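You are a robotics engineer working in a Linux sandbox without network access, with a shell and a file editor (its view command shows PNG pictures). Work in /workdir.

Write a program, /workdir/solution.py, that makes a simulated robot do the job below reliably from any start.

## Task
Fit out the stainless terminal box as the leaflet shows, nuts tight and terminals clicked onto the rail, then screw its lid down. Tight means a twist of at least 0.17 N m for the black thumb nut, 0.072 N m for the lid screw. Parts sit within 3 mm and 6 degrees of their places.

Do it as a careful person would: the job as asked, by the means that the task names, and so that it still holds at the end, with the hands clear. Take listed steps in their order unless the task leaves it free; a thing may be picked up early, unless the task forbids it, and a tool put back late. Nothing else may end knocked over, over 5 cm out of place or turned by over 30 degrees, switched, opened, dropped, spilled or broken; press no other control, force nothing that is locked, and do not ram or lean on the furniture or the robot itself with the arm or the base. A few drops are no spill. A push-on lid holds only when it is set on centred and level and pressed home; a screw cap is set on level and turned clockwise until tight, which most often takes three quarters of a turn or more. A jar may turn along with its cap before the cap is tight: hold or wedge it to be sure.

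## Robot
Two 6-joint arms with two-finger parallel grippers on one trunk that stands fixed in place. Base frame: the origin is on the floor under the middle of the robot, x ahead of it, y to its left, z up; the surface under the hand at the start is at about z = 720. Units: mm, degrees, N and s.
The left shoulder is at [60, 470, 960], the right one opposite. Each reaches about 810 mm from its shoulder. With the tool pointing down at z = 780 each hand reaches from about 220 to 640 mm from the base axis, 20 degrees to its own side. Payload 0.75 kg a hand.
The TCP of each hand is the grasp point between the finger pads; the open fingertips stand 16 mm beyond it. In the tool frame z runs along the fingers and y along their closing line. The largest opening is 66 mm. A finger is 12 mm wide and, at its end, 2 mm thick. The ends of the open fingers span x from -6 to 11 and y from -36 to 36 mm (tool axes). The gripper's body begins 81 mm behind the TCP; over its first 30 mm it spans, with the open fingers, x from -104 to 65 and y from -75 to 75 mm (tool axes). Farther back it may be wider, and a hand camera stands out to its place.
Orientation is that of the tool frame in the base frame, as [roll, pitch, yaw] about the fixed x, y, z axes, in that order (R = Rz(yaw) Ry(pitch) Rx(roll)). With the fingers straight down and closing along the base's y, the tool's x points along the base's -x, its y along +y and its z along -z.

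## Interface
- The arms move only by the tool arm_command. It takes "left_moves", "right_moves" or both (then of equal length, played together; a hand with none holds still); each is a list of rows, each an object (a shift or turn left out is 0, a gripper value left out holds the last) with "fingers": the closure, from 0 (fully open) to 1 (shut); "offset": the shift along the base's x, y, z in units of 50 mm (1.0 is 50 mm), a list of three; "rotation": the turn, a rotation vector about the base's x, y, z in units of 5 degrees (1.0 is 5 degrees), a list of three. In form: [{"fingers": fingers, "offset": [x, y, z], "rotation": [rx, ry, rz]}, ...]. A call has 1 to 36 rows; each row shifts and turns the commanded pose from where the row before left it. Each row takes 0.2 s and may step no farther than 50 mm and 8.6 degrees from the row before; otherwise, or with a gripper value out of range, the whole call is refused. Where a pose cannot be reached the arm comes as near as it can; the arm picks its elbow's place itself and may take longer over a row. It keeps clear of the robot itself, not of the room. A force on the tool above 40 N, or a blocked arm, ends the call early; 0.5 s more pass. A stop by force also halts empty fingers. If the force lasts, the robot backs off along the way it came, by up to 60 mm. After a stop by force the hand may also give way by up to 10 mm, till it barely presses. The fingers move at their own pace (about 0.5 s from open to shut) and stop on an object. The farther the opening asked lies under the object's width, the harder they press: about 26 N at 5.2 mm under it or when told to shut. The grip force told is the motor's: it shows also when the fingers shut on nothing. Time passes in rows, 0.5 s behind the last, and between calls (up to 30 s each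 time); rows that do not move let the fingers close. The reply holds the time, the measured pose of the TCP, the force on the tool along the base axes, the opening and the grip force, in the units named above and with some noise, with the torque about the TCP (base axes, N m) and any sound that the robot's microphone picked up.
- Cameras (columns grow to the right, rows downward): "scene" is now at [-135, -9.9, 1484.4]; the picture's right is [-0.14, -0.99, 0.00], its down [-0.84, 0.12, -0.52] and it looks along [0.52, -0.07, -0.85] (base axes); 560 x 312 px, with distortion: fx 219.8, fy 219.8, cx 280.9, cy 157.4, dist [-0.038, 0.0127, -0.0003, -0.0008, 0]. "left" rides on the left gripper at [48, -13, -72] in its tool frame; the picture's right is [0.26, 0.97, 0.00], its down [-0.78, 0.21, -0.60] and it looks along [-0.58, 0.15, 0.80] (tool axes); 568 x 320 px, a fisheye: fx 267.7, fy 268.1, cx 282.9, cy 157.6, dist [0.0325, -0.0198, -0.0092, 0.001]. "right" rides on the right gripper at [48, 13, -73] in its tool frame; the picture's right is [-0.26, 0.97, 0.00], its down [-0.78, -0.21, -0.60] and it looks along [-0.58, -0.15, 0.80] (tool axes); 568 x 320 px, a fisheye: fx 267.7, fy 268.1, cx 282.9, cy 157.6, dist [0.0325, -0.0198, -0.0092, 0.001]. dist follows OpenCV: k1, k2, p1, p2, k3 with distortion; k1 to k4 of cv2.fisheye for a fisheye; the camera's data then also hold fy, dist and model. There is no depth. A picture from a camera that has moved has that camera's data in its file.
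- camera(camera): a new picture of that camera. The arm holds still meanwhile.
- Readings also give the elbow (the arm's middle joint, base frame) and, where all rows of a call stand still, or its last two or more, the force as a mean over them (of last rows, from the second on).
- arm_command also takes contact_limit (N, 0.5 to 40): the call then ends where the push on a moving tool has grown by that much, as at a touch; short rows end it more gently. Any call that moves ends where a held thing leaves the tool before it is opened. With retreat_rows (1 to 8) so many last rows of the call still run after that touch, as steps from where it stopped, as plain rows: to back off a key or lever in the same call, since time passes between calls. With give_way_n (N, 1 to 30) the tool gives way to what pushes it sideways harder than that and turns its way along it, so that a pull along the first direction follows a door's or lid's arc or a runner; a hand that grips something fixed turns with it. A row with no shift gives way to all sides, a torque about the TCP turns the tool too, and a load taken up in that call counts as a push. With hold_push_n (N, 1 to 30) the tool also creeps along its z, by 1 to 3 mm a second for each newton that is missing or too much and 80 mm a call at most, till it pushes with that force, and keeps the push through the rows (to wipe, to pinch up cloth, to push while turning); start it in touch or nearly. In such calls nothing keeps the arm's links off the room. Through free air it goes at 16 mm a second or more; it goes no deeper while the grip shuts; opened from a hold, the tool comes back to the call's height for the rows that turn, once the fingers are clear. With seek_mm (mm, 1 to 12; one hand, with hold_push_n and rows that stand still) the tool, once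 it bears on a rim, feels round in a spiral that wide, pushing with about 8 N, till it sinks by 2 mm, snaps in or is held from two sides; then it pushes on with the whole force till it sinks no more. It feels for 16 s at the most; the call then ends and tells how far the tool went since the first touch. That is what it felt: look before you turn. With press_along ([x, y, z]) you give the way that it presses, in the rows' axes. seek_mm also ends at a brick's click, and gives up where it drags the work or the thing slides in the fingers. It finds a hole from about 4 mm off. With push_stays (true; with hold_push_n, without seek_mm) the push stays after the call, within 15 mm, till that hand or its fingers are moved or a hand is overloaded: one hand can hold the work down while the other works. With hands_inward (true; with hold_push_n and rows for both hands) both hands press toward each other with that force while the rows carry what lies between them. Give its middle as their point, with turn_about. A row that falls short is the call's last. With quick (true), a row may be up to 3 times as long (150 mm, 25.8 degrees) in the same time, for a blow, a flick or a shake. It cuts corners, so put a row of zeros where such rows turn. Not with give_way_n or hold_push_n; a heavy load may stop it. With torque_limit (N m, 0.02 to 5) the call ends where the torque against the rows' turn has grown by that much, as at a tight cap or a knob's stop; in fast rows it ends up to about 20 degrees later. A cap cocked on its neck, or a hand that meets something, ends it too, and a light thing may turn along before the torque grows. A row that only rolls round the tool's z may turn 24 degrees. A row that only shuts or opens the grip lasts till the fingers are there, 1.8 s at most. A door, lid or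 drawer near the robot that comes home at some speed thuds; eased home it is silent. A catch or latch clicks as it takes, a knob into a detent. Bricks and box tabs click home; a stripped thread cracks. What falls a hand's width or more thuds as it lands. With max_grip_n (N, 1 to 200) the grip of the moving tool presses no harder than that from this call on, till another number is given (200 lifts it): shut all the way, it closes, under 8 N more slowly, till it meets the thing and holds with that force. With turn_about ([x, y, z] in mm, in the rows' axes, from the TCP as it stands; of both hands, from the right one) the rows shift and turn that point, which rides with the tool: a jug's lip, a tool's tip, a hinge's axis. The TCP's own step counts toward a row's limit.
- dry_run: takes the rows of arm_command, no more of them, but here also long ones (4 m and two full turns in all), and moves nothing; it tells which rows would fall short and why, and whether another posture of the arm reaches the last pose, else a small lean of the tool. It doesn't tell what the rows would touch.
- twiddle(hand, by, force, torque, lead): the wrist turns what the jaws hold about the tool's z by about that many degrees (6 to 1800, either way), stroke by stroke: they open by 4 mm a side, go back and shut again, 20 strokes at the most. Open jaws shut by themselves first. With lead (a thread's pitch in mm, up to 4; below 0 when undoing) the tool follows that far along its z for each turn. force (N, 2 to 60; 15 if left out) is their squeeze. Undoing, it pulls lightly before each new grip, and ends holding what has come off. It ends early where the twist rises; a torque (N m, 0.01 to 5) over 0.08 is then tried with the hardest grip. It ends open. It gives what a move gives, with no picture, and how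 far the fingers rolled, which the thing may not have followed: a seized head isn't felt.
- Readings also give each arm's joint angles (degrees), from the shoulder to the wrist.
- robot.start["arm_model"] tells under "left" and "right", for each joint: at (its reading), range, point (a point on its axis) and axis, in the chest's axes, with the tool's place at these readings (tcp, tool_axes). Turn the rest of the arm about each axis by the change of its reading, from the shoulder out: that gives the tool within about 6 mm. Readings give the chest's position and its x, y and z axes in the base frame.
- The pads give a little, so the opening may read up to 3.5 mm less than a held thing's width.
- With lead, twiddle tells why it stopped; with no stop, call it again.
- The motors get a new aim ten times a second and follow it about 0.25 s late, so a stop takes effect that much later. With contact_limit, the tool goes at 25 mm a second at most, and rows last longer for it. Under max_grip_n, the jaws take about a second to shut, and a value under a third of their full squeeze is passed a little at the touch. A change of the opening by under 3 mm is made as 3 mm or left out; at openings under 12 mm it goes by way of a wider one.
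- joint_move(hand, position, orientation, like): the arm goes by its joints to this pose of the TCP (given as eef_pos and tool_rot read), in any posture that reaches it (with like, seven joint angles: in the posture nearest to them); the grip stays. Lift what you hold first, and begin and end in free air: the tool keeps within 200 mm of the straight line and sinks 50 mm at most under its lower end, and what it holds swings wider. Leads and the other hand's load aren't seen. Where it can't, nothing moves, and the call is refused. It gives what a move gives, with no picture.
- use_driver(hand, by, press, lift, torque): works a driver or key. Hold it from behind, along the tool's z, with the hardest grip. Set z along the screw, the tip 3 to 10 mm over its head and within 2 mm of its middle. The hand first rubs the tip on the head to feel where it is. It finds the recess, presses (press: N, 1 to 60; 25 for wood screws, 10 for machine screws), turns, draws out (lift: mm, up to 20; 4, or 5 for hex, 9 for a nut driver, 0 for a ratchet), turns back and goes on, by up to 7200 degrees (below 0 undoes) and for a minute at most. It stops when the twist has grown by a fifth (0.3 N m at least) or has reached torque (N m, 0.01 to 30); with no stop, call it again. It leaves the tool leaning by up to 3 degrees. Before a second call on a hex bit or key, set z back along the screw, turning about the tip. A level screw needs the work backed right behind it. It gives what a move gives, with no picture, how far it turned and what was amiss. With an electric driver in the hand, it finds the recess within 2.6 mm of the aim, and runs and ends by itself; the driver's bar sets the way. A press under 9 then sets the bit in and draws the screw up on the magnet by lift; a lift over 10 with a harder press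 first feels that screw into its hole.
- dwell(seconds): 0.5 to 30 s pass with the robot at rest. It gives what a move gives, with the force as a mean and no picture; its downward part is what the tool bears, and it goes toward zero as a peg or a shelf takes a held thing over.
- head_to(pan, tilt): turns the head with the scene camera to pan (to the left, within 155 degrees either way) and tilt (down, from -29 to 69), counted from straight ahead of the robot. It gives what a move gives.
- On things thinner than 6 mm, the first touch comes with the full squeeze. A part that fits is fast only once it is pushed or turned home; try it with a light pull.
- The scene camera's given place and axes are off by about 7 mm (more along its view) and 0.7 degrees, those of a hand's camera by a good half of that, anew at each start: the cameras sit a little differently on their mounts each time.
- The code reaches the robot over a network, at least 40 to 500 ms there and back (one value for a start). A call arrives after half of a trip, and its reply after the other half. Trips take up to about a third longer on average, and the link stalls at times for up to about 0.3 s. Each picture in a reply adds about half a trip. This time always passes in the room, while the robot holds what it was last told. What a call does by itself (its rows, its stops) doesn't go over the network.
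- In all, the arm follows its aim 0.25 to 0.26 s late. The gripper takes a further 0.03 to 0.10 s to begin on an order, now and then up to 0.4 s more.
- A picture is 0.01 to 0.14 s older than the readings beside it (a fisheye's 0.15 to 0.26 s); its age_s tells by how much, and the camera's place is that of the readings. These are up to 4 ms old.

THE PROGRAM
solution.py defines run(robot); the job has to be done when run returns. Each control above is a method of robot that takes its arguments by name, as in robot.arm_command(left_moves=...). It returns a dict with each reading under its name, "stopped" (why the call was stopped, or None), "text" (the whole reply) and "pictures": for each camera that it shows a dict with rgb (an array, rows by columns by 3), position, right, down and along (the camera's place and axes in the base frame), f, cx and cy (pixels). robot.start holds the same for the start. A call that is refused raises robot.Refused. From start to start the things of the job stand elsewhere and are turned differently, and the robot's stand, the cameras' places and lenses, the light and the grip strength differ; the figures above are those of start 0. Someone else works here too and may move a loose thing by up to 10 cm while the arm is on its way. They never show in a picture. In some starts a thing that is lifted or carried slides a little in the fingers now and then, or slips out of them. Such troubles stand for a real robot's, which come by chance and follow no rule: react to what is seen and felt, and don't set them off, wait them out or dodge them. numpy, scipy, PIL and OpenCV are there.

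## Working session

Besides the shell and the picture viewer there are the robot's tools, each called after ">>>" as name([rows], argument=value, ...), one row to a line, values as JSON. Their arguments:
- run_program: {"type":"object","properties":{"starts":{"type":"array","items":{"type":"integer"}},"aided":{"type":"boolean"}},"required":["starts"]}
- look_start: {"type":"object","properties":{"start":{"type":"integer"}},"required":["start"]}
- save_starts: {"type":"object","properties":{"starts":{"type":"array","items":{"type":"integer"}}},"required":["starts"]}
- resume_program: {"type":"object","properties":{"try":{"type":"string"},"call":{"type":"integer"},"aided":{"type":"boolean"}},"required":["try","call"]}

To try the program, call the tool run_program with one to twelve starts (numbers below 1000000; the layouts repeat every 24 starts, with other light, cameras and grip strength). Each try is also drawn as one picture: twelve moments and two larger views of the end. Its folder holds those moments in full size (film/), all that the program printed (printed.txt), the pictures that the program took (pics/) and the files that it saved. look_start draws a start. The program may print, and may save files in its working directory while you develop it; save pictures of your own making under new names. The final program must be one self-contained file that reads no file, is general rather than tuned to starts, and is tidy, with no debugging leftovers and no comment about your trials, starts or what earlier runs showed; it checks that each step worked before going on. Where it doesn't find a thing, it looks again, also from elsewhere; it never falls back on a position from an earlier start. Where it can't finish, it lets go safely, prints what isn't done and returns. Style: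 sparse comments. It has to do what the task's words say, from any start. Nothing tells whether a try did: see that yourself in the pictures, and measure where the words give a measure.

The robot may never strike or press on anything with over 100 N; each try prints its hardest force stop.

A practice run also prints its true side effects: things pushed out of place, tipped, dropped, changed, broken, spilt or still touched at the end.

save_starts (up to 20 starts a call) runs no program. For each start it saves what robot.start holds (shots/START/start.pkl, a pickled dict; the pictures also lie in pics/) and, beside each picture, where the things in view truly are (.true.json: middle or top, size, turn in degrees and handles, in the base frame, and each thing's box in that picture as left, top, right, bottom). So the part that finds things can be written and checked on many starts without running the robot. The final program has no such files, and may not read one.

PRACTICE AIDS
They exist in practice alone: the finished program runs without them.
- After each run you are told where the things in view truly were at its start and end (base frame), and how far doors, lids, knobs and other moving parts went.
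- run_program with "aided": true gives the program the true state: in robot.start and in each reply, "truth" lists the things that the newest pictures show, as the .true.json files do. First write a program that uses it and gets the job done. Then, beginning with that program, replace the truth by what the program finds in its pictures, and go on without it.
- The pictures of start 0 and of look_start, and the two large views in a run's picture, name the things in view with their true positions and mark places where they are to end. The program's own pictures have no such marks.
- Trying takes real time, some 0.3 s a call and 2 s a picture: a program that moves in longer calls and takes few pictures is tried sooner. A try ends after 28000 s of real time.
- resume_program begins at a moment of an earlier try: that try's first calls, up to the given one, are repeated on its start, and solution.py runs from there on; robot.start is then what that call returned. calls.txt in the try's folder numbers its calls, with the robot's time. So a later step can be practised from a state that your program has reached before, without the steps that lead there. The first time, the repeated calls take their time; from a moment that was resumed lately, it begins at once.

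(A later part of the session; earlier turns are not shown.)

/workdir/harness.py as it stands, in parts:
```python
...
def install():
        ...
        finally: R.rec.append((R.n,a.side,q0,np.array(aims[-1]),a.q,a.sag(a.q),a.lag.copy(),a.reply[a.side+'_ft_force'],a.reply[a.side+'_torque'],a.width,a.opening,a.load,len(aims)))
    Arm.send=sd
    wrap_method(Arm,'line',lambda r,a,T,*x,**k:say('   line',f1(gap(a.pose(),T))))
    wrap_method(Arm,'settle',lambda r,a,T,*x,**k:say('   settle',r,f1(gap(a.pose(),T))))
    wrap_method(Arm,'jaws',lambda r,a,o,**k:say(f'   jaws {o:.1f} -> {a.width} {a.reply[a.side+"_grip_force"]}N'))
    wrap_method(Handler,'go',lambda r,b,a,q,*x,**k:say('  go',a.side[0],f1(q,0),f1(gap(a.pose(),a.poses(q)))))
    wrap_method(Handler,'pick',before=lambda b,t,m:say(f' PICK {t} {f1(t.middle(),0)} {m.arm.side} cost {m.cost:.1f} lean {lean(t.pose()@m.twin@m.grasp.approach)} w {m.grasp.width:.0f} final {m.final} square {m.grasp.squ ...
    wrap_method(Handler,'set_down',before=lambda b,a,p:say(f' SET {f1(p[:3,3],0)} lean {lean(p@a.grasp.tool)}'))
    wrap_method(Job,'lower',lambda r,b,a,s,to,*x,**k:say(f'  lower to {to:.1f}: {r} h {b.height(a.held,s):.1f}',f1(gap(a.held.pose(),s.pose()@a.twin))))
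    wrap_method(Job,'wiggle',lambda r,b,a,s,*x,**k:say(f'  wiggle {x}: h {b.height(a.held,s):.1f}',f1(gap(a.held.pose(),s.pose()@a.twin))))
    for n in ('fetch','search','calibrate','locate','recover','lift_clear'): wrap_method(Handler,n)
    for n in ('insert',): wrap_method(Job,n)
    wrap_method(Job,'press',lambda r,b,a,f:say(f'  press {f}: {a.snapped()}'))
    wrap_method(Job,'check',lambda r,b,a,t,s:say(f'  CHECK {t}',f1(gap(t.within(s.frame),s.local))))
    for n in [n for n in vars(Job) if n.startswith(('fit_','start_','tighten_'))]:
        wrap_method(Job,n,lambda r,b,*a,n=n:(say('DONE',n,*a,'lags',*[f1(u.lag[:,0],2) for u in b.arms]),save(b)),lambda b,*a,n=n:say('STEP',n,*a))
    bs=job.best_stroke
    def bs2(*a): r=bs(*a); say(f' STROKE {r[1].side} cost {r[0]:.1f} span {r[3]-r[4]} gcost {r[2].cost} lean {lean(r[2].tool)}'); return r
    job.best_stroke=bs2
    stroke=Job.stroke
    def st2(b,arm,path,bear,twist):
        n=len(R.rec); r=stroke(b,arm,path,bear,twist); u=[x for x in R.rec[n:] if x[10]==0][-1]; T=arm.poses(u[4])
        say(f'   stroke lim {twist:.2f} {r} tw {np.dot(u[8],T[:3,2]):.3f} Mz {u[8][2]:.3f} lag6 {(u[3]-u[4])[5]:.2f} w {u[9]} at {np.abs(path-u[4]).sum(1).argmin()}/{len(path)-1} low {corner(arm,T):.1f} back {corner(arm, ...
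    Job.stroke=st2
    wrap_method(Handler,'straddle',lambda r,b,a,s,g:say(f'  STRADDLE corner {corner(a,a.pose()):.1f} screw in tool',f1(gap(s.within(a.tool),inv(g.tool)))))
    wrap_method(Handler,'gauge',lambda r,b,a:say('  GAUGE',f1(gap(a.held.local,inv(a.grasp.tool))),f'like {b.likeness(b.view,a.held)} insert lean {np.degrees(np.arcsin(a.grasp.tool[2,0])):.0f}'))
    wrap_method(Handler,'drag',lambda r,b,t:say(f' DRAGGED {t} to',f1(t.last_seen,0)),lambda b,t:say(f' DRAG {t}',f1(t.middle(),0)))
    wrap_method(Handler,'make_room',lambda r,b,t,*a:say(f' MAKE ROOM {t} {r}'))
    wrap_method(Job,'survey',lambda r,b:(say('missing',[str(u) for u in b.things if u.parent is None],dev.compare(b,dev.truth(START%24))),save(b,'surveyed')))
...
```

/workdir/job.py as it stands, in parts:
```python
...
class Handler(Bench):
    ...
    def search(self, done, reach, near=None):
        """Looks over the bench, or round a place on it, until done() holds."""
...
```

>>> run_program(starts=[4,9,16,17,13,21,22,14,0,7,10,1], aided=true)

```text
start 4: the program ran to its end; ended at 437 s after 179 calls; force stops 0; side effects: lid screw is still touched; picture: runs/018_start4/film.png
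truly, at the start (base frame, mm): mounting plate middle [286.0, 254.0, 730.0], turned -101.0 degrees; terminal rail middle [284.0, 43.0, 737.0], turned 116.0 degrees; cable entry middle [395.0, -266.0, 737.0], turned -155.0 degrees; cable entry middle [503.0, -260.0, 737.0], turned 33.0 degrees; stainless lid middle [552.0, 427.0, 738.0], turned 168.0 degrees; black thumb nut middle [241.0, -102.0, 734.0], turned 12.0 degrees; black thumb nut middle [412.0, 232.0, 734.0], turned 113.0 degrees; green terminal middle [504.0, -435.0, 726.0], turned 141.0 degrees; grey terminal middle [254.0, -351.0, 726.0], turned 22.0 degrees; grey terminal middle [242.0, -192.0, 726.0], turned 146.0 degrees; grey terminal middle [630.0, -246.0, 726.0], turned 39.0 degrees; blue terminal middle [414.0, -183.0, 726.0], turned 47.0 degrees; blue terminal middle [691.0, -348.0, 726.0], turned -98.0 degrees; fuse terminal middle [319.0, -157.0, 726.0], turned 74.0 degrees; green terminal middle [411.0, -469.0, 726.0], turned -11.0 degrees; end stop middle [311.0, -95.0, 726.0], turned -114.0 degrees
truly, at the end (base frame, mm): mounting plate middle [286.0, 254.0, 730.0], turned -101.0 degrees; terminal rail middle [284.0, 43.0, 737.0], turned 116.0 degrees; cable entry middle [395.0, -266.0, 737.0], turned -155.0 degrees; cable entry middle [503.0, -260.0, 737.0], turned 33.0 degrees; stainless lid middle [464.0, 51.0, 804.0], turned -90.0 degrees; black thumb nut middle [241.0, -102.0, 734.0], turned 12.0 degrees; black thumb nut middle [412.0, 232.0, 734.0], turned 113.0 degrees; green terminal middle [504.0, -435.0, 726.0], turned 141.0 degrees; grey terminal middle [254.0, -351.0, 726.0], turned 22.0 degrees; grey terminal middle [242.0, -192.0, 726.0], turned 146.0 degrees; grey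 terminal middle [630.0, -246.0, 726.0], turned 39.0 degrees; blue terminal middle [414.0, -183.0, 726.0], turned 47.0 degrees; blue terminal middle [691.0, -348.0, 726.0], turned -98.0 degrees; fuse terminal middle [319.0, -157.0, 726.0], turned 74.0 degrees; green terminal middle [411.0, -469.0, 726.0], turned -11.0 degrees; end stop middle [311.0, -95.0, 726.0], turned -114.0 degrees
the lid screw does not go in
no room for the lid screw
no room for the lid screw
GAVE UP lid screw 2
no room for the lid screw
no room for the lid screw
no room for the lid screw
GAVE UP lid screw 3
no room for the lid screw
no room for the lid screw
no room for the lid screw
GAVE UP lid screw 4
no room for the lid screw
no room for the lid screw
no room for the lid screw
GAVE UP tightening lid screw 1
no room for the lid screw
no room for the lid screw
no room for the lid screw
GAVE UP tightening lid screw 2
no room for the lid screw
no room for the lid screw
no room for the lid screw
GAVE UP tightening lid screw 3
no room for the lid screw
no room for the lid screw
no room for the lid screw
GAVE UP tightening lid screw 4
calls 179 pics 38 robot 437s real 734s cpu 80s

start 9: the program ran to its end; ended at 382 s after 181 calls; force stops 0; side effects: lid screw is still touched; picture: runs/018_start9/film.png
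truly, at the start (base frame, mm): mounting plate middle [331.0, 216.0, 730.0], turned 80.0 degrees; terminal rail middle [279.0, 3.0, 737.0], turned -89.0 degrees; cable entry middle [469.0, -242.0, 737.0], turned -37.0 degrees; cable entry middle [342.0, -57.0, 737.0], turned -148.0 degrees; stainless lid middle [585.0, 340.0, 738.0], turned -15.0 degrees; black thumb nut middle [238.0, -223.0, 734.0], turned 19.0 degrees; black thumb nut middle [275.0, -157.0, 734.0], turned -99.0 degrees; green terminal middle [465.0, -314.0, 726.0], turned -44.0 degrees; grey terminal middle [373.0, -431.0, 726.0], turned -79.0 degrees; grey terminal middle [381.0, -620.0, 726.0], turned -22.0 degrees; grey terminal middle [518.0, -538.0, 726.0], turned 128.0 degrees; blue terminal middle [398.0, -541.0, 726.0], turned -94.0 degrees; blue terminal middle [626.0, -347.0, 726.0], turned 138.0 degrees; fuse terminal middle [353.0, -355.0, 726.0], turned 129.0 degrees; green terminal middle [265.0, -294.0, 726.0], turned 161.0 degrees; end stop middle [342.0, -244.0, 726.0], turned 51.0 degrees
truly, at the end (base frame, mm): mounting plate middle [331.0, 216.0, 730.0], turned 80.0 degrees; terminal rail middle [279.0, 3.0, 737.0], turned -89.0 degrees; cable entry middle [469.0, -242.0, 737.0], turned -37.0 degrees; cable entry middle [342.0, -57.0, 737.0], turned -148.0 degrees; stainless lid middle [466.0, -50.0, 804.0], turned -90.0 degrees; black thumb nut middle [238.0, -223.0, 734.0], turned 19.0 degrees; black thumb nut middle [275.0, -157.0, 734.0], turned -99.0 degrees; green terminal middle [465.0, -314.0, 726.0], turned -44.0 degrees; grey terminal middle [373.0, -431.0, 726.0], turned -79.0 degrees; grey terminal middle [381.0, -620.0, 726.0], turned -22.0 degrees; grey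 terminal middle [518.0, -538.0, 726.0], turned 128.0 degrees; blue terminal middle [398.0, -541.0, 726.0], turned -94.0 degrees; blue terminal middle [626.0, -347.0, 726.0], turned 138.0 degrees; fuse terminal middle [353.0, -355.0, 726.0], turned 129.0 degrees; green terminal middle [265.0, -294.0, 726.0], turned 161.0 degrees; end stop middle [342.0, -244.0, 726.0], turned 51.0 degrees
the lid screw does not go in
no room for the lid screw
no room for the lid screw
GAVE UP lid screw 2
no room for the lid screw
no room for the lid screw
no room for the lid screw
GAVE UP lid screw 3
no room for the lid screw
no room for the lid screw
no room for the lid screw
GAVE UP lid screw 4
no room for the lid screw
no room for the lid screw
no room for the lid screw
GAVE UP tightening lid screw 1
no room for the lid screw
no room for the lid screw
no room for the lid screw
GAVE UP tightening lid screw 2
no room for the lid screw
no room for the lid screw
no room for the lid screw
GAVE UP tightening lid screw 3
no room for the lid screw
no room for the lid screw
no room for the lid screw
GAVE UP tightening lid screw 4
calls 181 pics 38 robot 382s real 662s cpu 65s

start 16: the program ran to its end; ended at 886 s after 358 calls; force stops 0; side effects: none; picture: runs/018_start16/film.png
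truly, at the start (base frame, mm): mounting plate middle [323.0, 436.0, 730.0], turned -64.0 degrees; terminal rail middle [192.0, 139.0, 737.0], turned -89.0 degrees; cable entry middle [563.0, 133.0, 737.0], turned -37.0 degrees; cable entry middle [298.0, -100.0, 737.0], turned -102.0 degrees; stainless lid middle [569.0, 421.0, 738.0], turned 3.0 degrees; black thumb nut middle [413.0, 273.0, 734.0], turned -109.0 degrees; black thumb nut middle [470.0, -390.0, 734.0], turned 114.0 degrees; green terminal middle [210.0, -218.0, 726.0], turned -57.0 degrees; grey terminal middle [366.0, -175.0, 726.0], turned 124.0 degrees; grey terminal middle [403.0, -85.0, 726.0], turned 14.0 degrees; grey terminal middle [334.0, -341.0, 726.0], turned 177.0 degrees; blue terminal middle [261.0, 137.0, 726.0], turned 86.0 degrees; blue terminal middle [672.0, -231.0, 726.0], turned 105.0 degrees; fuse terminal middle [340.0, -440.0, 726.0], turned -56.0 degrees; green terminal middle [453.0, -188.0, 726.0], turned 169.0 degrees; end stop middle [283.0, -164.0, 726.0], turned 96.0 degrees
truly, at the end (base frame, mm): mounting plate middle [323.0, 436.0, 730.0], turned -64.0 degrees; terminal rail middle [192.0, 139.0, 737.0], turned -89.0 degrees; cable entry middle [563.0, 133.0, 737.0], turned -37.0 degrees; cable entry middle [298.0, -100.0, 737.0], turned -102.0 degrees; stainless lid middle [415.0, 101.0, 804.0], turned 90.0 degrees; black thumb nut middle [413.0, 273.0, 734.0], turned -109.0 degrees; grey terminal middle [366.0, -175.0, 726.0], turned 124.0 degrees; grey terminal middle [403.0, -85.0, 726.0], turned 14.0 degrees; grey terminal middle [334.0, -341.0, 726.0], turned 177.0 degrees; blue terminal middle [261.0, 137.0, 726.0], turned 86.0 degrees; blue terminal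 middle [672.0, -231.0, 726.0], turned 105.0 degrees; fuse terminal middle [340.0, -440.0, 726.0], turned -56.0 degrees; green terminal middle [453.0, -188.0, 726.0], turned 169.0 degrees; end stop middle [283.0, -164.0, 726.0], turned 96.0 degrees; lid screw middle [353.0, -8.0, 792.0], turned 102.0 degrees; lid screw middle [479.0, -7.0, 793.0], turned 163.0 degrees
ENDED: SystemExit('time limit')
calls 358 pics 64 robot 886s real 1502s cpu 117s

start 17: the program ran to its end; ended at 175 s after 75 calls; force stops 0; side effects: none; picture: runs/018_start17/film.png
truly, at the start (base frame, mm): mounting plate middle [268.0, 255.0, 730.0], turned -91.0 degrees; terminal rail middle [199.0, -31.0, 737.0], turned -84.0 degrees; cable entry middle [559.0, -200.0, 737.0], turned 70.0 degrees; cable entry middle [273.0, -55.0, 737.0], turned -16.0 degrees; stainless lid middle [488.0, 415.0, 738.0], turned -76.0 degrees; black thumb nut middle [558.0, -35.0, 734.0], turned 53.0 degrees; black thumb nut middle [212.0, 116.0, 734.0], turned 95.0 degrees; green terminal middle [376.0, -297.0, 726.0], turned 48.0 degrees; grey terminal middle [379.0, -439.0, 726.0], turned 81.0 degrees; grey terminal middle [269.0, -314.0, 726.0], turned -90.0 degrees; grey terminal middle [431.0, -171.0, 726.0], turned -26.0 degrees; blue terminal middle [267.0, -244.0, 726.0], turned 177.0 degrees; blue terminal middle [664.0, -270.0, 726.0], turned -69.0 degrees; fuse terminal middle [596.0, -362.0, 726.0], turned -81.0 degrees; green terminal middle [334.0, -181.0, 726.0], turned 2.0 degrees; end stop middle [424.0, -504.0, 726.0], turned 84.0 degrees
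truly, at the end (base frame, mm): mounting plate middle [268.0, 255.0, 730.0], turned -91.0 degrees; terminal rail middle [199.0, -31.0, 737.0], turned -84.0 degrees; cable entry middle [559.0, -200.0, 737.0], turned 70.0 degrees; cable entry middle [273.0, -55.0, 737.0], turned -16.0 degrees; stainless lid middle [415.0, -1.0, 804.0], turned -90.0 degrees; black thumb nut middle [558.0, -35.0, 734.0], turned 53.0 degrees; black thumb nut middle [212.0, 116.0, 734.0], turned 95.0 degrees; green terminal middle [376.0, -297.0, 726.0], turned 48.0 degrees; grey terminal middle [379.0, -439.0, 726.0], turned 81.0 degrees; grey terminal middle [269.0, -314.0, 726.0], turned -90.0 degrees; grey terminal middle [431.0, -171.0, 726.0], turned -26.0 degrees; blue terminal middle [267.0, -244.0, 726.0], turned 177.0 degrees; blue terminal middle [664.0, -270.0, 726.0], turned -69.0 degrees; fuse terminal middle [596.0, -362.0, 726.0], turned -81.0 degrees; green terminal middle [334.0, -181.0, 726.0], turned 2.0 degrees; end stop middle [424.0, -504.0, 726.0], turned 84.0 degrees
the right camera does not make out the box
the left camera does not make out the box
zero-size array to reduction operation minimum which has no identity
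zero-size array to reduction operation minimum which has no identity
zero-size array to reduction operation minimum which has no identity
GAVE UP lid screw 1
zero-size array to reduction operation minimum which has no identity
zero-size array to reduction operation minimum which has no identity
zero-size array to reduction operation minimum which has no identity
GAVE UP lid screw 2
zero-size array to reduction operation minimum which has no identity
zero-size array to reduction operation minimum which has no identity
zero-size array to reduction operation minimum which has no identity
GAVE UP lid screw 3
zero-size array to reduction operation minimum which has no identity
zero-size array to reduction operation minimum which has no identity
zero-size array to reduction operation minimum which has no identity
GAVE UP lid screw 4
zero-size array to reduction operation minimum which has no identity
zero-size array to reduction operation minimum which has no identity
zero-size array to reduction operation minimum which has no identity
GAVE UP tightening lid screw 1
zero-size array to reduction operation minimum which has no identity
zero-size array to reduction operation minimum which has no identity
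zero-size array to reduction operation minimum which has no identity
GAVE UP tightening lid screw 2
zero-size array to reduction operation minimum which has no identity
zero-size array to reduction operation minimum which has no identity
zero-size array to reduction operation minimum which has no identity
GAVE UP tightening lid screw 3
zero-size array to reduction operation minimum which has no identity
zero-size array to reduction operation minimum which has no identity
zero-size array to reduction operation minimum which has no identity
GAVE UP tightening lid screw 4
calls 75 pics 23 robot 174s real 314s cpu 58s

start 13: the program ran to its end; ended at 806 s after 273 calls; force stops 0; side effects: none; picture: runs/018_start13/film.png
truly, at the start (base frame, mm): mounting plate middle [394.0, 260.0, 730.0], turned 65.0 degrees; terminal rail middle [380.0, 32.0, 737.0], turned -100.0 degrees; cable entry middle [382.0, -436.0, 737.0], turned 57.0 degrees; cable entry middle [426.0, -591.0, 737.0], turned -155.0 degrees; stainless lid middle [585.0, 316.0, 738.0], turned 92.0 degrees; black thumb nut middle [640.0, -264.0, 734.0], turned 71.0 degrees; black thumb nut middle [432.0, -161.0, 734.0], turned 27.0 degrees; green terminal middle [565.0, -326.0, 726.0], turned 3.0 degrees; grey terminal middle [567.0, -257.0, 726.0], turned 82.0 degrees; grey terminal middle [713.0, -306.0, 726.0], turned -100.0 degrees; grey terminal middle [418.0, -321.0, 726.0], turned 150.0 degrees; blue terminal middle [445.0, -106.0, 726.0], turned -77.0 degrees; blue terminal middle [457.0, -409.0, 726.0], turned 71.0 degrees; fuse terminal middle [627.0, -537.0, 726.0], turned 164.0 degrees; green terminal middle [460.0, -522.0, 726.0], turned 103.0 degrees; end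 stop middle [546.0, -638.0, 726.0], turned -88.0 degrees
truly, at the end (base frame, mm): mounting plate middle [564.0, -101.0, 739.0], turned -90.0 degrees; terminal rail middle [564.0, -101.0, 749.0], turned -90.0 degrees; cable entry middle [382.0, -436.0, 737.0], turned 57.0 degrees; cable entry middle [426.0, -591.0, 737.0], turned -155.0 degrees; stainless lid middle [585.0, 316.0, 738.0], turned 92.0 degrees; black thumb nut middle [564.0, -178.0, 748.0], turned -73.0 degrees; black thumb nut middle [432.0, -161.0, 734.0], turned 27.0 degrees; green terminal middle [565.0, -326.0, 726.0], turned 3.0 degrees; grey terminal middle [567.0, -257.0, 726.0], turned 82.0 degrees; grey terminal middle [418.0, -321.0, 726.0], turned 150.0 degrees; blue terminal middle [445.0, -106.0, 726.0], turned -77.0 degrees; blue terminal middle [457.0, -409.0, 726.0], turned 71.0 degrees; green terminal middle [460.0, -522.0, 726.0], turned 103.0 degrees; lid screw middle [507.0, -347.0, 723.0], turned -111.0 degrees; lid screw middle [440.0, -203.0, 723.0], turned -112.0 degrees; lid screw middle [508.0, -280.0, 723.0], turned 174.0 degrees
the thumb nut cannot be brought to its place
the thumb nut cannot be brought to its place
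the thumb nut cannot be brought to its place
GAVE UP thumb nut 1
stopped in row 11 (right hand): the held thing left the tool; the commanded pose is now the measured one
calls 273 pics 36 robot 806s real 1146s cpu 92s

start 21: the program ran to its end; ended at 1061 s after 475 calls; force stops 0; side effects: rail nut is still touched; picture: runs/018_start21/film.png
truly, at the start (base frame, mm): mounting plate middle [410.0, 220.0, 730.0], turned -3.0 degrees; terminal rail middle [350.0, 36.0, 737.0], turned 97.0 degrees; cable entry middle [622.0, -182.0, 737.0], turned 97.0 degrees; cable entry middle [654.0, -307.0, 737.0], turned 103.0 degrees; stainless lid middle [632.0, 341.0, 738.0], turned 91.0 degrees; black thumb nut middle [423.0, 134.0, 734.0], turned 172.0 degrees; black thumb nut middle [355.0, -276.0, 734.0], turned 48.0 degrees; green terminal middle [705.0, -399.0, 726.0], turned -55.0 degrees; grey terminal middle [338.0, -164.0, 726.0], turned -118.0 degrees; grey terminal middle [438.0, -408.0, 726.0], turned -26.0 degrees; grey terminal middle [399.0, -156.0, 726.0], turned 175.0 degrees; blue terminal middle [296.0, -496.0, 726.0], turned 96.0 degrees; blue terminal middle [388.0, -592.0, 726.0], turned 154.0 degrees; fuse terminal middle [479.0, -499.0, 726.0], turned 49.0 degrees; green terminal middle [320.0, -338.0, 726.0], turned 40.0 degrees; end stop middle [473.0, -235.0, 726.0], turned -121.0 degrees
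truly, at the end (base frame, mm): mounting plate middle [514.0, -51.0, 739.0], turned -90.0 degrees; terminal rail middle [395.0, 1.0, 737.0], turned 96.0 degrees; cable entry middle [654.0, -307.0, 737.0], turned 103.0 degrees; stainless lid middle [632.0, 341.0, 738.0], turned 91.0 degrees; black thumb nut middle [515.0, 27.0, 746.0], turned -143.0 degrees; black thumb nut middle [514.0, -129.0, 767.0], turned -116.0 degrees; green terminal middle [705.0, -399.0, 726.0], turned -55.0 degrees; grey terminal middle [338.0, -164.0, 726.0], turned -118.0 degrees; grey terminal middle [438.0, -408.0, 726.0], turned -26.0 degrees; grey terminal middle [399.0, -156.0, 726.0], turned 175.0 degrees; blue terminal middle [296.0, -496.0, 726.0], turned 96.0 degrees; blue terminal middle [388.0, -592.0, 726.0], turned 154.0 degrees; fuse terminal middle [479.0, -499.0, 726.0], turned 49.0 degrees; green terminal middle [320.0, -338.0, 726.0], turned 40.0 degrees; end stop middle [473.0, -235.0, 726.0], turned -121.0 degrees; lid screw middle [500.0, -315.0, 723.0], turned -1.0 degrees
the rail is not where it was
the fingers missed the rail
the fingers missed the rail
the fingers missed the rail
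GAVE UP the rail
ENDED: SystemExit('time limit')
calls 475 pics 36 robot 1060s real 1500s cpu 91s

start 22: the program ran to its end; ended at 979 s after 436 calls; force stops 0; side effects: term lid is still touched; picture: runs/018_start22/film.png
truly, at the start (base frame, mm): mounting plate middle [249.0, 375.0, 730.0], turned 102.0 degrees; terminal rail middle [246.0, 121.0, 737.0], turned -129.0 degrees; cable entry middle [557.0, -213.0, 737.0], turned 152.0 degrees; cable entry middle [204.0, -431.0, 737.0], turned -92.0 degrees; stainless lid middle [460.0, 337.0, 738.0], turned 64.0 degrees; black thumb nut middle [519.0, -30.0, 734.0], turned 179.0 degrees; black thumb nut middle [295.0, -24.0, 734.0], turned 73.0 degrees; green terminal middle [311.0, -218.0, 726.0], turned -5.0 degrees; grey terminal middle [276.0, -384.0, 726.0], turned -17.0 degrees; grey terminal middle [571.0, -374.0, 726.0], turned -72.0 degrees; grey terminal middle [218.0, -496.0, 726.0], turned -48.0 degrees; blue terminal middle [302.0, -306.0, 726.0], turned -56.0 degrees; blue terminal middle [379.0, -270.0, 726.0], turned 179.0 degrees; fuse terminal middle [224.0, -311.0, 726.0], turned -49.0 degrees; green terminal middle [488.0, -458.0, 726.0], turned -89.0 degrees; end stop middle [204.0, -45.0, 726.0], turned -82.0 degrees
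truly, at the end (base frame, mm): mounting plate middle [416.0, 1.0, 739.0], turned -90.0 degrees; cable entry middle [557.0, -213.0, 737.0], turned 152.0 degrees; stainless lid middle [416.0, 0.0, 805.0], turned -90.0 degrees; black thumb nut middle [292.0, -19.0, 731.0], turned -168.0 degrees; green terminal middle [311.0, -218.0, 726.0], turned -5.0 degrees; grey terminal middle [276.0, -384.0, 726.0], turned -17.0 degrees; grey terminal middle [571.0, -374.0, 726.0], turned -72.0 degrees; grey terminal middle [218.0, -496.0, 726.0], turned -48.0 degrees; blue terminal middle [302.0, -306.0, 726.0], turned -56.0 degrees; blue terminal middle [379.0, -270.0, 726.0], turned 179.0 degrees; fuse terminal middle [224.0, -311.0, 726.0], turned -49.0 degrees; green terminal middle [488.0, -458.0, 726.0], turned -89.0 degrees; end stop middle [204.0, -45.0, 726.0], turned -82.0 degrees; lid screw middle [541.0, -316.0, 723.0], turned 4.0 degrees; stainless case middle [415.0, 1.0, 757.0], turned -90.0 degrees; leaflet middle [739.0, -33.0, 853.0], turned -95.0 degrees
the thumb nut is not where it was
the thumb nut is not where it was
the thumb nut cannot be brought to its place
the thumb nut cannot be brought to its place
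the thumb nut cannot be brought to its place
GAVE UP thumb nut 2
ENDED: SystemExit('time limit')
calls 436 pics 50 robot 979s real 1501s cpu 129s

start 14: the program ran to its end; ended at 862 s after 352 calls; force stops 0; side effects: none; picture: runs/018_start14/film.png
truly, at the start (base frame, mm): mounting plate middle [269.0, 423.0, 730.0], turned 97.0 degrees; terminal rail middle [285.0, 45.0, 737.0], turned -90.0 degrees; cable entry middle [327.0, -187.0, 737.0], turned 102.0 degrees; cable entry middle [286.0, -113.0, 737.0], turned 94.0 degrees; stainless lid middle [502.0, 427.0, 738.0], turned -6.0 degrees; black thumb nut middle [338.0, -9.0, 734.0], turned -177.0 degrees; black thumb nut middle [241.0, -172.0, 734.0], turned -112.0 degrees; green terminal middle [608.0, -194.0, 726.0], turned -118.0 degrees; grey terminal middle [598.0, -353.0, 726.0], turned -33.0 degrees; grey terminal middle [334.0, -265.0, 726.0], turned 0.0 degrees; grey terminal middle [275.0, -378.0, 726.0], turned -95.0 degrees; blue terminal middle [441.0, 166.0, 726.0], turned -159.0 degrees; blue terminal middle [607.0, -281.0, 726.0], turned 8.0 degrees; fuse terminal middle [237.0, -23.0, 726.0], turned 5.0 degrees; green terminal middle [368.0, -547.0, 726.0], turned 83.0 degrees; end stop middle [438.0, -196.0, 726.0], turned 91.0 degrees
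truly, at the end (base frame, mm): mounting plate middle [465.0, 1.0, 739.0], turned -90.0 degrees; terminal rail middle [285.0, 45.0, 737.0], turned -90.0 degrees; cable entry middle [327.0, -187.0, 737.0], turned 102.0 degrees; cable entry middle [286.0, -113.0, 737.0], turned 94.0 degrees; stainless lid middle [466.0, 1.0, 804.0], turned 90.0 degrees; black thumb nut middle [338.0, -9.0, 734.0], turned -177.0 degrees; black thumb nut middle [241.0, -172.0, 734.0], turned -112.0 degrees; green terminal middle [608.0, -194.0, 726.0], turned -118.0 degrees; grey terminal middle [598.0, -353.0, 726.0], turned -33.0 degrees; grey terminal middle [334.0, -265.0, 726.0], turned 0.0 degrees; grey terminal middle [275.0, -378.0, 726.0], turned -95.0 degrees; blue terminal middle [441.0, 166.0, 726.0], turned -159.0 degrees; blue terminal middle [607.0, -281.0, 726.0], turned 8.0 degrees; fuse terminal middle [237.0, -23.0, 726.0], turned 5.0 degrees; green terminal middle [368.0, -547.0, 726.0], turned 83.0 degrees; end stop middle [438.0, -196.0, 726.0], turned 91.0 degrees
the lid screw is not where it was
no free way for the arm
no free way for the arm
GAVE UP lid screw 1
no free way for the arm
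no free way for the arm
zero-size array to reduction operation minimum which has no identity
zero-size array to reduction operation minimum which has no identity
zero-size array to reduction operation minimum which has no identity
GAVE UP lid screw 4
zero-size array to reduction operation minimum which has no identity
zero-size array to reduction operation minimum which has no identity
zero-size array to reduction operation minimum which has no identity
GAVE UP tightening lid screw 1
ENDED: SystemExit('time limit')
calls 352 pics 60 robot 862s real 1501s cpu 146s

start 0: the program ran to its end; ended at 1093 s after 370 calls; force stops 0; side effects: lid screw is still touched; picture: runs/018_start0/film.png
truly, at the start (base frame, mm): mounting plate middle [332.0, 290.0, 730.0], turned -96.0 degrees; terminal rail middle [292.0, -21.0, 737.0], turned -120.0 degrees; cable entry middle [613.0, 12.0, 737.0], turned 84.0 degrees; cable entry middle [597.0, -160.0, 737.0], turned -101.0 degrees; stainless lid middle [546.0, 254.0, 738.0], turned -92.0 degrees; black thumb nut middle [231.0, -281.0, 734.0], turned 161.0 degrees; black thumb nut middle [469.0, -269.0, 734.0], turned -42.0 degrees; green terminal middle [439.0, -349.0, 726.0], turned 27.0 degrees; grey terminal middle [281.0, -165.0, 726.0], turned 86.0 degrees; grey terminal middle [299.0, -256.0, 726.0], turned -145.0 degrees; grey terminal middle [212.0, -548.0, 726.0], turned -169.0 degrees; blue terminal middle [380.0, -258.0, 726.0], turned 166.0 degrees; blue terminal middle [325.0, -349.0, 726.0], turned -151.0 degrees; fuse terminal middle [488.0, -517.0, 726.0], turned -72.0 degrees; green terminal middle [343.0, -435.0, 726.0], turned 135.0 degrees; end stop middle [283.0, -523.0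, 726.0], turned 142.0 degrees
truly, at the end (base frame, mm): mounting plate middle [332.0, 290.0, 730.0], turned -96.0 degrees; terminal rail middle [292.0, -21.0, 737.0], turned -120.0 degrees; cable entry middle [389.0, -5.0, 777.0], turned -90.0 degrees; cable entry middle [597.0, -160.0, 737.0], turned -101.0 degrees; stainless lid middle [465.0, -50.0, 804.0], turned -90.0 degrees; black thumb nut middle [231.0, -281.0, 734.0], turned 161.0 degrees; black thumb nut middle [469.0, -269.0, 734.0], turned -42.0 degrees; green terminal middle [439.0, -349.0, 726.0], turned 27.0 degrees; grey terminal middle [281.0, -165.0, 726.0], turned 86.0 degrees; grey terminal middle [299.0, -256.0, 726.0], turned -145.0 degrees; grey terminal middle [212.0, -548.0, 726.0], turned -169.0 degrees; blue terminal middle [380.0, -258.0, 726.0], turned 166.0 degrees; blue terminal middle [325.0, -349.0, 726.0], turned -151.0 degrees; fuse terminal middle [488.0, -517.0, 726.0], turned -72.0 degrees; green terminal middle [343.0, -435.0, 726.0], turned 135.0 degrees; end stop middle [283.0, -523.0, 726.0], turned 142.0 degrees
no cable entry is to be seen
no cable entry is to be seen
no cable entry is to be seen
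GAVE UP cable entry 2
ENDED: SystemExit('time limit')
calls 370 pics 124 robot 1093s real 1501s cpu 254s

start 7: the program ran to its end; ended at 1124 s after 448 calls; force stops 0; side effects: none; picture: runs/018_start7/film.png
truly, at the start (base frame, mm): mounting plate middle [305.0, 346.0, 730.0], turned -85.0 degrees; terminal rail middle [292.0, 102.0, 737.0], turned -86.0 degrees; cable entry middle [392.0, -132.0, 737.0], turned 109.0 degrees; cable entry middle [321.0, -187.0, 737.0], turned -94.0 degrees; stainless lid middle [496.0, 368.0, 738.0], turned -72.0 degrees; black thumb nut middle [332.0, -115.0, 734.0], turned 53.0 degrees; black thumb nut middle [355.0, 160.0, 734.0], turned 146.0 degrees; green terminal middle [709.0, -310.0, 726.0], turned 172.0 degrees; grey terminal middle [353.0, -249.0, 726.0], turned -88.0 degrees; grey terminal middle [253.0, -55.0, 726.0], turned -36.0 degrees; grey terminal middle [426.0, -439.0, 726.0], turned 75.0 degrees; blue terminal middle [595.0, -35.0, 726.0], turned -133.0 degrees; blue terminal middle [291.0, -355.0, 726.0], turned 30.0 degrees; fuse terminal middle [223.0, -141.0, 726.0], turned 10.0 degrees; green terminal middle [368.0, -326.0, 726.0], turned 120.0 degrees; end stop middle [601.0, 99.0, 726.0], turned 24.0 degrees
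truly, at the end (base frame, mm): mounting plate middle [305.0, 346.0, 730.0], turned -85.0 degrees; terminal rail middle [292.0, 102.0, 737.0], turned -86.0 degrees; cable entry middle [392.0, -132.0, 737.0], turned 109.0 degrees; cable entry middle [321.0, -187.0, 737.0], turned -94.0 degrees; stainless lid middle [579.0, 410.0, 738.0], turned -71.0 degrees; black thumb nut middle [332.0, -115.0, 734.0], turned 53.0 degrees; black thumb nut middle [355.0, 160.0, 734.0], turned 146.0 degrees; green terminal middle [709.0, -310.0, 726.0], turned 172.0 degrees; grey terminal middle [353.0, -249.0, 726.0], turned -88.0 degrees; grey terminal middle [321.0, -49.0, 726.0], turned 29.0 degrees; grey terminal middle [426.0, -439.0, 726.0], turned 75.0 degrees; blue terminal middle [233.0, 17.0, 726.0], turned -30.0 degrees; blue terminal middle [291.0, -355.0, 726.0], turned 30.0 degrees; fuse terminal middle [223.0, -141.0, 726.0], turned 10.0 degrees; green terminal middle [271.0, -80.0, 736.0], turned 60.0 degrees; end stop middle [240.0, -11.0, 734.0], turned -43.0 degrees
the blue terminal is not where it was
the blue terminal is not where it was
the blue terminal is not where it was
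the white terminal is not where it was
the white terminal is not where it was
the white terminal is not where it was
the lid is not where it was
the lid is not where it was
the lid is not where it was
GAVE UP the lid
the lid screw is not where it was
the lid screw is not where it was
the lid screw is not where it was
GAVE UP lid screw 2
the lid screw is not where it was
the lid screw is not where it was
the lid screw is not where it was
GAVE UP lid screw 3
the lid screw is not where it was
the lid screw is not where it was
the lid screw is not where it was
GAVE UP lid screw 4
the fingers do not get hold of the lid screw
the fingers missed the lid screw
the fingers missed the lid screw
GAVE UP tightening lid screw 1
the fingers missed the lid screw
the lid screw needs another grasp
ENDED: SystemExit('time limit')
calls 448 pics 107 robot 1123s real 1501s cpu 259s

start 10: the program ran to its end; ended at 871 s after 345 calls; force stops 0; side effects: none; picture: runs/018_start10/film.png
truly, at the start (base frame, mm): mounting plate middle [365.0, 317.0, 730.0], turned -61.0 degrees; terminal rail middle [314.0, 101.0, 737.0], turned -113.0 degrees; cable entry middle [239.0, -308.0, 737.0], turned -66.0 degrees; cable entry middle [621.0, -209.0, 737.0], turned -49.0 degrees; stainless lid middle [620.0, 422.0, 738.0], turned -163.0 degrees; black thumb nut middle [243.0, -186.0, 734.0], turned 4.0 degrees; black thumb nut middle [331.0, -33.0, 734.0], turned -80.0 degrees; green terminal middle [336.0, -401.0, 726.0], turned -119.0 degrees; grey terminal middle [456.0, -457.0, 726.0], turned 128.0 degrees; grey terminal middle [543.0, -341.0, 726.0], turned 89.0 degrees; grey terminal middle [303.0, -294.0, 726.0], turned -103.0 degrees; blue terminal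 middle [379.0, -263.0, 726.0], turned 112.0 degrees; blue terminal middle [365.0, -121.0, 726.0], turned 174.0 degrees; fuse terminal middle [301.0, -220.0, 726.0], turned 50.0 degrees; green terminal middle [372.0, -336.0, 726.0], turned 103.0 degrees; end stop middle [596.0, -25.0, 726.0], turned 146.0 degrees
truly, at the end (base frame, mm): mounting plate middle [365.0, 317.0, 730.0], turned -61.0 degrees; terminal rail middle [314.0, 101.0, 737.0], turned -113.0 degrees; cable entry middle [239.0, -308.0, 737.0], turned -66.0 degrees; cable entry middle [621.0, -209.0, 737.0], turned -49.0 degrees; stainless lid middle [466.0, 51.0, 804.0], turned -90.0 degrees; black thumb nut middle [243.0, -186.0, 734.0], turned 4.0 degrees; black thumb nut middle [331.0, -33.0, 734.0], turned -80.0 degrees; green terminal middle [336.0, -401.0, 726.0], turned -119.0 degrees; grey terminal middle [456.0, -457.0, 726.0], turned 128.0 degrees; grey terminal middle [543.0, -341.0, 726.0], turned 89.0 degrees; grey terminal middle [303.0, -294.0, 726.0], turned -103.0 degrees; blue terminal middle [379.0, -263.0, 726.0], turned 112.0 degrees; blue terminal middle [365.0, -121.0, 726.0], turned 174.0 degrees; fuse terminal middle [301.0, -220.0, 726.0], turned 50.0 degrees; green terminal middle [372.0, -336.0, 726.0], turned 103.0 degrees; end stop middle [351.0, 31.0, 736.0], turned 0.0 degrees
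zero-size array to reduction operation minimum which has no identity
zero-size array to reduction operation minimum which has no identity
zero-size array to reduction operation minimum which has no identity
GAVE UP lid screw 4
ENDED: SystemExit('time limit')
calls 345 pics 54 robot 870s real 1500s cpu 114s

start 1: the program ran to its end; ended at 721 s after 245 calls; force stops 0; side effects: none; picture: runs/018_start1/film.png
truly, at the start (base frame, mm): mounting plate middle [406.0, 303.0, 730.0], turned 36.0 degrees; terminal rail middle [285.0, 67.0, 737.0], turned -78.0 degrees; cable entry middle [597.0, -536.0, 737.0], turned -126.0 degrees; cable entry middle [472.0, -371.0, 737.0], turned 47.0 degrees; stainless lid middle [635.0, 275.0, 738.0], turned 78.0 degrees; black thumb nut middle [316.0, -240.0, 734.0], turned -135.0 degrees; black thumb nut middle [355.0, -139.0, 734.0], turned 68.0 degrees; green terminal middle [483.0, -568.0, 726.0], turned -73.0 degrees; grey terminal middle [310.0, -369.0, 726.0], turned 21.0 degrees; grey terminal middle [279.0, -445.0, 726.0], turned -130.0 degrees; grey terminal middle [386.0, -360.0, 726.0], turned -166.0 degrees; blue terminal middle [262.0, -135.0, 726.0], turned -48.0 degrees; blue terminal middle [331.0, -598.0, 726.0], turned 27.0 degrees; fuse terminal middle [464.0, -287.0, 726.0], turned -163.0 degrees; green terminal middle [255.0, -279.0, 726.0], turned -167.0 degrees; end stop middle [710.0, -394.0, 726.0], turned -116.0 degrees
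truly, at the end (base frame, mm): mounting plate middle [464.0, -101.0, 739.0], turned -90.0 degrees; terminal rail middle [285.0, 67.0, 737.0], turned -78.0 degrees; cable entry middle [597.0, -536.0, 737.0], turned -126.0 degrees; cable entry middle [472.0, -371.0, 737.0], turned 47.0 degrees; stainless lid middle [466.0, -101.0, 804.0], turned -90.0 degrees; black thumb nut middle [316.0, -240.0, 734.0], turned -135.0 degrees; black thumb nut middle [355.0, -139.0, 734.0], turned 68.0 degrees; green terminal middle [483.0, -568.0, 726.0], turned -73.0 degrees; grey terminal middle [310.0, -369.0, 726.0], turned 21.0 degrees; grey terminal middle [279.0, -445.0, 726.0], turned -130.0 degrees; grey terminal middle [386.0, -360.0, 726.0], turned -166.0 degrees; blue terminal middle [262.0, -135.0, 726.0], turned -48.0 degrees; blue terminal middle [331.0, -598.0, 726.0], turned 27.0 degrees; fuse terminal middle [464.0, -287.0, 726.0], turned -163.0 degrees; green terminal middle [255.0, -279.0, 726.0], turned -167.0 degrees; end stop middle [250.0, -60.0, 736.0], turned 0.0 degrees
the lid screw is not where it was
the lid screw is not where it was
the lid screw is not where it was
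GAVE UP lid screw 1
the lid screw is not where it was
the lid screw is not where it was
the lid screw is not where it was
GAVE UP lid screw 2
the lid screw is not where it was
the lid screw is not where it was
the lid screw is not where it was
GAVE UP lid screw 3
the lid screw is not where it was
the lid screw is not where it was
the lid screw is not where it was
GAVE UP lid screw 4
the lid screw is not where it was
the lid screw is not where it was
the lid screw is not where it was
GAVE UP tightening lid screw 1
the lid screw is not where it was
the lid screw is not where it was
the lid screw is not where it was
GAVE UP tightening lid screw 2
the lid screw is not where it was
the lid screw is not where it was
the lid screw is not where it was
GAVE UP tightening lid screw 3
the lid screw is not where it was
the lid screw is not where it was
the lid screw is not where it was
GAVE UP tightening lid screw 4
calls 245 pics 57 robot 721s real 1149s cpu 261s
```

```bash
cd /workdir; for s in 4 9 16 10 0 14 22; do echo "## $s"; grep -E "STRADDLE|GAUGE|lower to 8|lower to 0.0.*|wiggle|DONE start_screw|TROUBLE" runs/018_start$s/log.txt | awk '/STRADDLE/{f=1} f' | sed -E 's/ lags.*//; s/screw in tool//; s/ +/ /g; s/^[0-9]+ [0-9]+ //; s/like ([0-9.]{4})[0-9]*/like \1/; s/insert lean/L/; s/lower to/low/' | grep -v "no room" | cut -c1-62 | head -17 | tr '\n' ';'; echo; done
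```

```text
## 4
STRADDLE corner 0.0 [0.3 0.1 -0.3 -0.0 0.3 -0.7];STRADDLE corner 1.8 [1.8 0.2 0.8 -0.9 -0.9 0.5];GAUGE [-0.5 -0.1 0.1 1.1 -5.6 1.1] like 1.19 L 50;low 8.0: False h 11.6 [1.8 -0.5 11.6 -0.5 -0.5 0.1];wiggle (1.8, 1.0, 2, array([0., 0., 0., 0., 0., 0.])): h 9.1 [;low 8.0: True h 5.7 [0.8 1.0 5.7 0.7 -0.5 0.2];low 0.0: True h 0.5 [0.7 1.0 0.5 0.2 -0.6 0.2];DONE start_screw (-108, 63);STRADDLE corner 0.7 [0.5 0.5 0.1 0.5 -0.7 0.1];GAUGE [-0.6 -0.1 -0.3 -0.1 -8.1 -0.1] like 1.02 L 50;low 8.0: False h 11.5 [1.2 1.3 11.5 0.5 0.4 0.1];wiggle (1.8, 1.0, 2, array([0., 0., 0., 0., 0., 0.])): h 11.6 ;low 8.0: False h 11.3 [1.1 0.5 11.3 0.8 -0.3 -0.2];wiggle (3.5, 1.0, 3, array([0., 0., 0., 0., 0., 0.])): h 11.7 ;low 8.0: False h 11.3 [0.4 1.0 11.3 0.4 -0.2 -0.3];TROUBLE in insert : the lid screw does not go in;
## 9
STRADDLE corner 0.1 [-0.6 0.5 -0.7 -0.3 0.2 -0.1];STRADDLE corner 1.0 [-0.1 1.2 1.0 -0.3 -1.3 -0.3];GAUGE [-2.1 0.4 0.3 -0.1 -5.1 -0.1] like None L 40;low 8.0: False h 10.1 [1.4 -0.8 10.1 -0.4 -0.7 0.4];wiggle (1.8, 1.0, 2, array([0., 0., 0., 0., 0., 0.])): h 9.8 [;low 8.0: False h 9.4 [1.5 -0.7 9.4 0.0 -0.3 0.4];wiggle (3.5, 1.0, 3, array([0., 0., 0., 0., 0., 0.])): h 3.7 [;low 8.0: True h 3.7 [-1.1 2.3 3.7 0.6 0.4 -0.1];low 0.0: True h -2.1 [-0.8 1.4 -2.1 -0.1 -0.1 -0.1];DONE start_screw (-108, 63);STRADDLE corner 1.0 [-1.3 -0.7 -0.1 -0.2 -0.2 -0.1];GAUGE [-0.9 0.2 1.0 -1.9 -4.9 1.0] like 1.05 L -45;low 8.0: False h 11.4 [0.9 0.7 11.4 0.5 0.0 0.1];wiggle (1.8, 1.0, 2, array([0., 0., 0., 0., 0., 0.])): h 11.3 ;low 8.0: False h 11.2 [-0.1 0.7 11.2 0.5 -0.2 0.1];wiggle (3.5, 1.0, 3, array([0., 0., 0., 0., 0., 0.])): h 12.1 ;low 8.0: False h 11.1 [-0.2 1.0 11.1 0.4 -0.5 -0.0];
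## 16
STRADDLE corner 0.7 [-0.4 -0.1 0.0 0.2 -1.1 0.2];STRADDLE corner 0.6 [0.7 -0.4 -0.1 -0.6 -0.9 0.3];GAUGE [-0.1 0.0 0.5 -0.8 -5.5 -0.5] like None L 40;low 8.0: False h 11.2 [1.8 -0.9 11.2 0.0 0.4 0.1];wiggle (1.8, 1.0, 2, array([0., 0., 0., 0., 0., 0.])): h 8.5 [;low 8.0: True h 8.5 [-0.9 0.4 8.5 0.2 0.4 0.2];low 0.0: True h -0.4 [1.0 0.3 -0.4 0.1 -0.4 0.2];DONE start_screw (-108, 63);STRADDLE corner 0.6 [-0.1 -0.5 0.4 0.6 -0.8 -0.4];GAUGE [-1.5 -0.0 0.9 -2.0 -0.8 -1.6] like 1.13 L 50;low 8.0: False h 11.4 [0.9 2.0 11.4 0.2 0.4 0.0];wiggle (1.8, 1.0, 2, array([0., 0., 0., 0., 0., 0.])): h 11.6 ;low 8.0: False h 11.3 [0.8 1.7 11.3 0.8 -0.2 -0.0];wiggle (3.5, 1.0, 3, array([0., 0., 0., 0., 0., 0.])): h 8.4 [;low 8.0: True h 8.4 [-0.5 -3.0 8.4 -0.1 0.0 -0.2];low 0.0: True h 0.0 [1.2 0.0 0.0 1.2 -1.2 -0.3];DONE start_screw (108, -63);
## 10
STRADDLE corner 0.2 [0.4 1.0 -0.4 -0.8 -0.4 -0.0];GAUGE [-0.6 0.1 0.5 1.0 -0.9 0.6] like None L 40;low 8.0: True h 6.4 [-0.2 0.3 6.4 0.3 0.8 0.2];low 0.0: True h -0.9 [0.3 -0.6 -0.9 -0.1 0.6 0.1];DONE start_screw (-108, 63);STRADDLE corner 0.6 [0.2 -1.2 0.2 -0.8 -0.0 -0.2];GAUGE [-0.8 -0.2 0.8 0.5 -7.3 0.2] like 1.02 L 40;low 8.0: False h 9.8 [0.4 0.4 9.8 0.7 -0.5 -0.1];wiggle (1.8, 1.0, 2, array([0., 0., 0., 0., 0., 0.])): h 10.0 ;low 8.0: False h 9.7 [1.0 0.5 9.7 -0.2 -0.4 -0.0];wiggle (3.5, 1.0, 3, array([0., 0., 0., 0., 0., 0.])): h 7.5 [;low 8.0: True h 7.5 [-0.9 -1.1 7.5 -0.7 0.1 0.0];low 0.0: False h 6.7 [1.7 0.9 6.7 0.2 -0.1 0.2];wiggle (1.5, 1.0, 2, array([0., 0., 0., 0., 0., 0.])): h 4.0 [;low 0.0: True h -1.2 [-0.7 0.1 -1.2 -0.5 0.0 -0.2];DONE start_screw (108, -63);STRADDLE corner 0.8 [-0.5 -0.1 1.4 -0.3 -0.2 0.1];
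## 0
STRADDLE corner 1.3 [0.1 -0.2 1.0 -0.1 -0.1 -0.3];STRADDLE corner 0.5 [0.5 -1.2 0.1 -2.0 -2.0 0.1];GAUGE [-1.8 0.1 0.3 -0.4 -5.1 -0.2] like 1.09 L 50;low 8.0: True h 5.6 [-0.4 0.0 5.6 0.7 0.1 -0.1];low 0.0: True h -0.7 [-0.7 -0.0 -0.7 0.7 0.1 -0.2];
## 14
STRADDLE corner 0.8 [-1.1 -2.0 0.8 0.8 -0.3 -0.2];TROUBLE in go : no free way for the arm;TROUBLE in go : no free way for the arm;STRADDLE corner 0.6 [-0.3 1.5 -0.3 0.2 0.0 -0.6];STRADDLE corner 0.7 [0.9 -0.1 -0.1 0.2 -1.0 0.0];GAUGE [-0.9 0.2 -0.7 0.2 4.4 0.0] like 1.06 L 50;low 8.0: True h 7.3 [0.8 0.4 7.3 0.1 -0.3 -0.3];low 0.0: True h -0.5 [0.8 0.3 -0.5 0.0 -0.2 -0.2];DONE start_screw (108, -63);STRADDLE corner 1.0 [-0.7 0.0 0.4 -0.8 0.7 0.2];TROUBLE in go : no free way for the arm;TROUBLE in go : no free way for the arm;STRADDLE corner 0.8 [-0.5 0.4 -0.2 0.2 -0.5 -0.5];STRADDLE corner 0.8 [1.8 0.0 -0.6 0.2 -2.3 -0.6];GAUGE [1.6 -0.2 0.3 -0.3 8.0 -0.2] like 1.06 L 50;low 8.0: False h 9.8 [1.3 1.4 9.8 -0.3 0.3 -0.2];wiggle (1.8, 1.0, 2, array([0., 0., 0., 0., 0., 0.])): h 7.7 [;
## 22
```

```bash
cd /workdir && cat > tw.py <<'EOF'
import sys,re
for r in sys.argv[1:]:
    out=''
    for l in open(f'runs/{r}/log.txt'):
        if 'STROKE' in l: out+='\n  '+' '.join(l.split()[1:])+': '; n=0
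        m=re.search(r'stroke lim (\S+) \((\S+), (\S+)\) tw (\S+) Mz (\S+) lag6 (\S+) w (\S+) at (\S+) low (\S+) back (\S+)',l)
        if m:
            n+=1
            if float(m[1]): out+=f"{n}:L{m[1][2:]}{'STOP'+m[8] if 'True' in m[3] else ''}{'' if 'True' in m[2] else 'MISS'}t{abs(float(m[4]))*100:.0f} "
            elif 'True' not in m[2]: out+=f'{n}:MISS '
            elif n==2: out+=f'(low {m[9]} back {m[10]} w {m[7]}) '
    if out: print(r,out[:900])
EOF
python tw.py 018_start16 018_start13 018_start21 018_start22 018_start10 018_start14 018_start0; grep -h "torque" runs/018_start*/log.txt | cut -c1-200 | head -3
```

```text
018_start16 
  569 STROKE left cost 0.8 span 180 gcost 0.0 lean 0: (low 77.3 back 77.6 w 7.8) 7:L05t4 8:L05t10 9:L05STOP2/24t12 10:L08t8 11:L08t7 12:L08t11 13:L08t11 14:L08t11 
  828 STROKE right cost 0.8 span 180 gcost 0.0 lean 0: (low 78.3 back 77.4 w 7.8) 
018_start13 
  390 STROKE right cost 2.1 span 96 gcost 0.0 lean 0: (low 35.2 back 34.4 w 22.9) 22:L15t5 23:L15t9 24:L15STOP5/13t28 25:L20STOP1/13t4 26:L30STOP1/13t37 27:L40t40 28:L40t32 29:L40t15 30:L40t14 31:L40t17 32:L40MISSt18 33:L40MISSt24 34:L40t15 
  752 STROKE right cost 2.1 span 96 gcost 0.0 lean 0: 1:L15STOP2/13t33 2:L20STOP2/13t34 3:L30STOP3/13t14 4:L40t15 
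018_start21 
  378 STROKE left cost 5.7 span 36 gcost 0.0 lean -15: (low 35.5 back 33.9 w 22.9) 59:L15t10 60:L15t11 61:L15t8 62:L15t12 63:L15t11 64:L15t5 65:L15t8 66:L15t5 67:L15t7 68:L15t5 69:L15t7 70:L15t10 71:L15t4 72:L15t8 73:L15t5 74:L15t15 75:L15t4 76:L15t14 77:L15t6 78:L15t6 79:L15t14 80:L15t8 81:L15t24 82:L15STOP1/5t6 83:L20STOP0/5t34 84:L30STOP2/5t4 85:L40t14 86:L40t15 87:L40t7 88:L40t3 89:L40t7 90:L40t9 91:L40t6 92:L40t6 93:L40t24 94:L40t24 95:L40t4 96:L40t25 97:L40t16 98:L40t26 99:L40t30 100:L40t23 101:L40t28 102:L40t27 103:L40t28 104:L40t27 105:L40t28 106:L40t25 
018_start22 
  487 STROKE left cost 3.7 span 48 gcost 0.0 lean -10: (low 35.7 back 36.4 w 23.0) 44:L15t3 45:L15t9 46:L15t0 47:L15t12 48:L15STOP6/7t22 49:L20STOP2/7t10 50:L30STOP2/7t28 51:L40STOP3/7t9 
018_start10 
  597 STROKE left cost 0.8 span 180 gcost 0.0 lean 0: (low 76.9 back 77.2 w 7.8) 7:L05t3 8:L05t8 9:L05STOP3/24t13 10:L08STOP16/24t8 11:L12t13 12:L12t17 13:L12t12 14:L12t7 
  870 STROKE right cost 0.8 span 180 gcost 0.0 lean 0: 
018_start14 
  515 STROKE right cost 0.8 span 180 gcost 0.0 lean 0: (low 77.5 back 77.5 w 7.8) 7:L05t10 8:L05STOP19/24t10 9:L08STOP24/24t7 10:L12t20 11:L12t15 12:L12t16 13:L12t19 14:L12t15 
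  783 STROKE right cost 1.2 span 144 gcost 0.0 lean -10: (low 77.1 back 79.5 w 7.8) 
310 765   TEXT arm_command stopped in row 4 (left hand): the torque grew by the amount asked; the commanded pose is now the measured one stopped in row 4 (left hand): the torque grew by the amount ask
317 780   TEXT arm_command stopped in row 17 (left hand): the torque grew by the amount asked; the commanded pose is now the measured one stopped in row 17 (left hand): the torque grew by the amount a
195 613   TEXT arm_command stopped in row 6 (right hand): the torque grew by the amount asked; the commanded pose is now the measured one stopped in row 6 (right hand): the torque grew by the amount a
```

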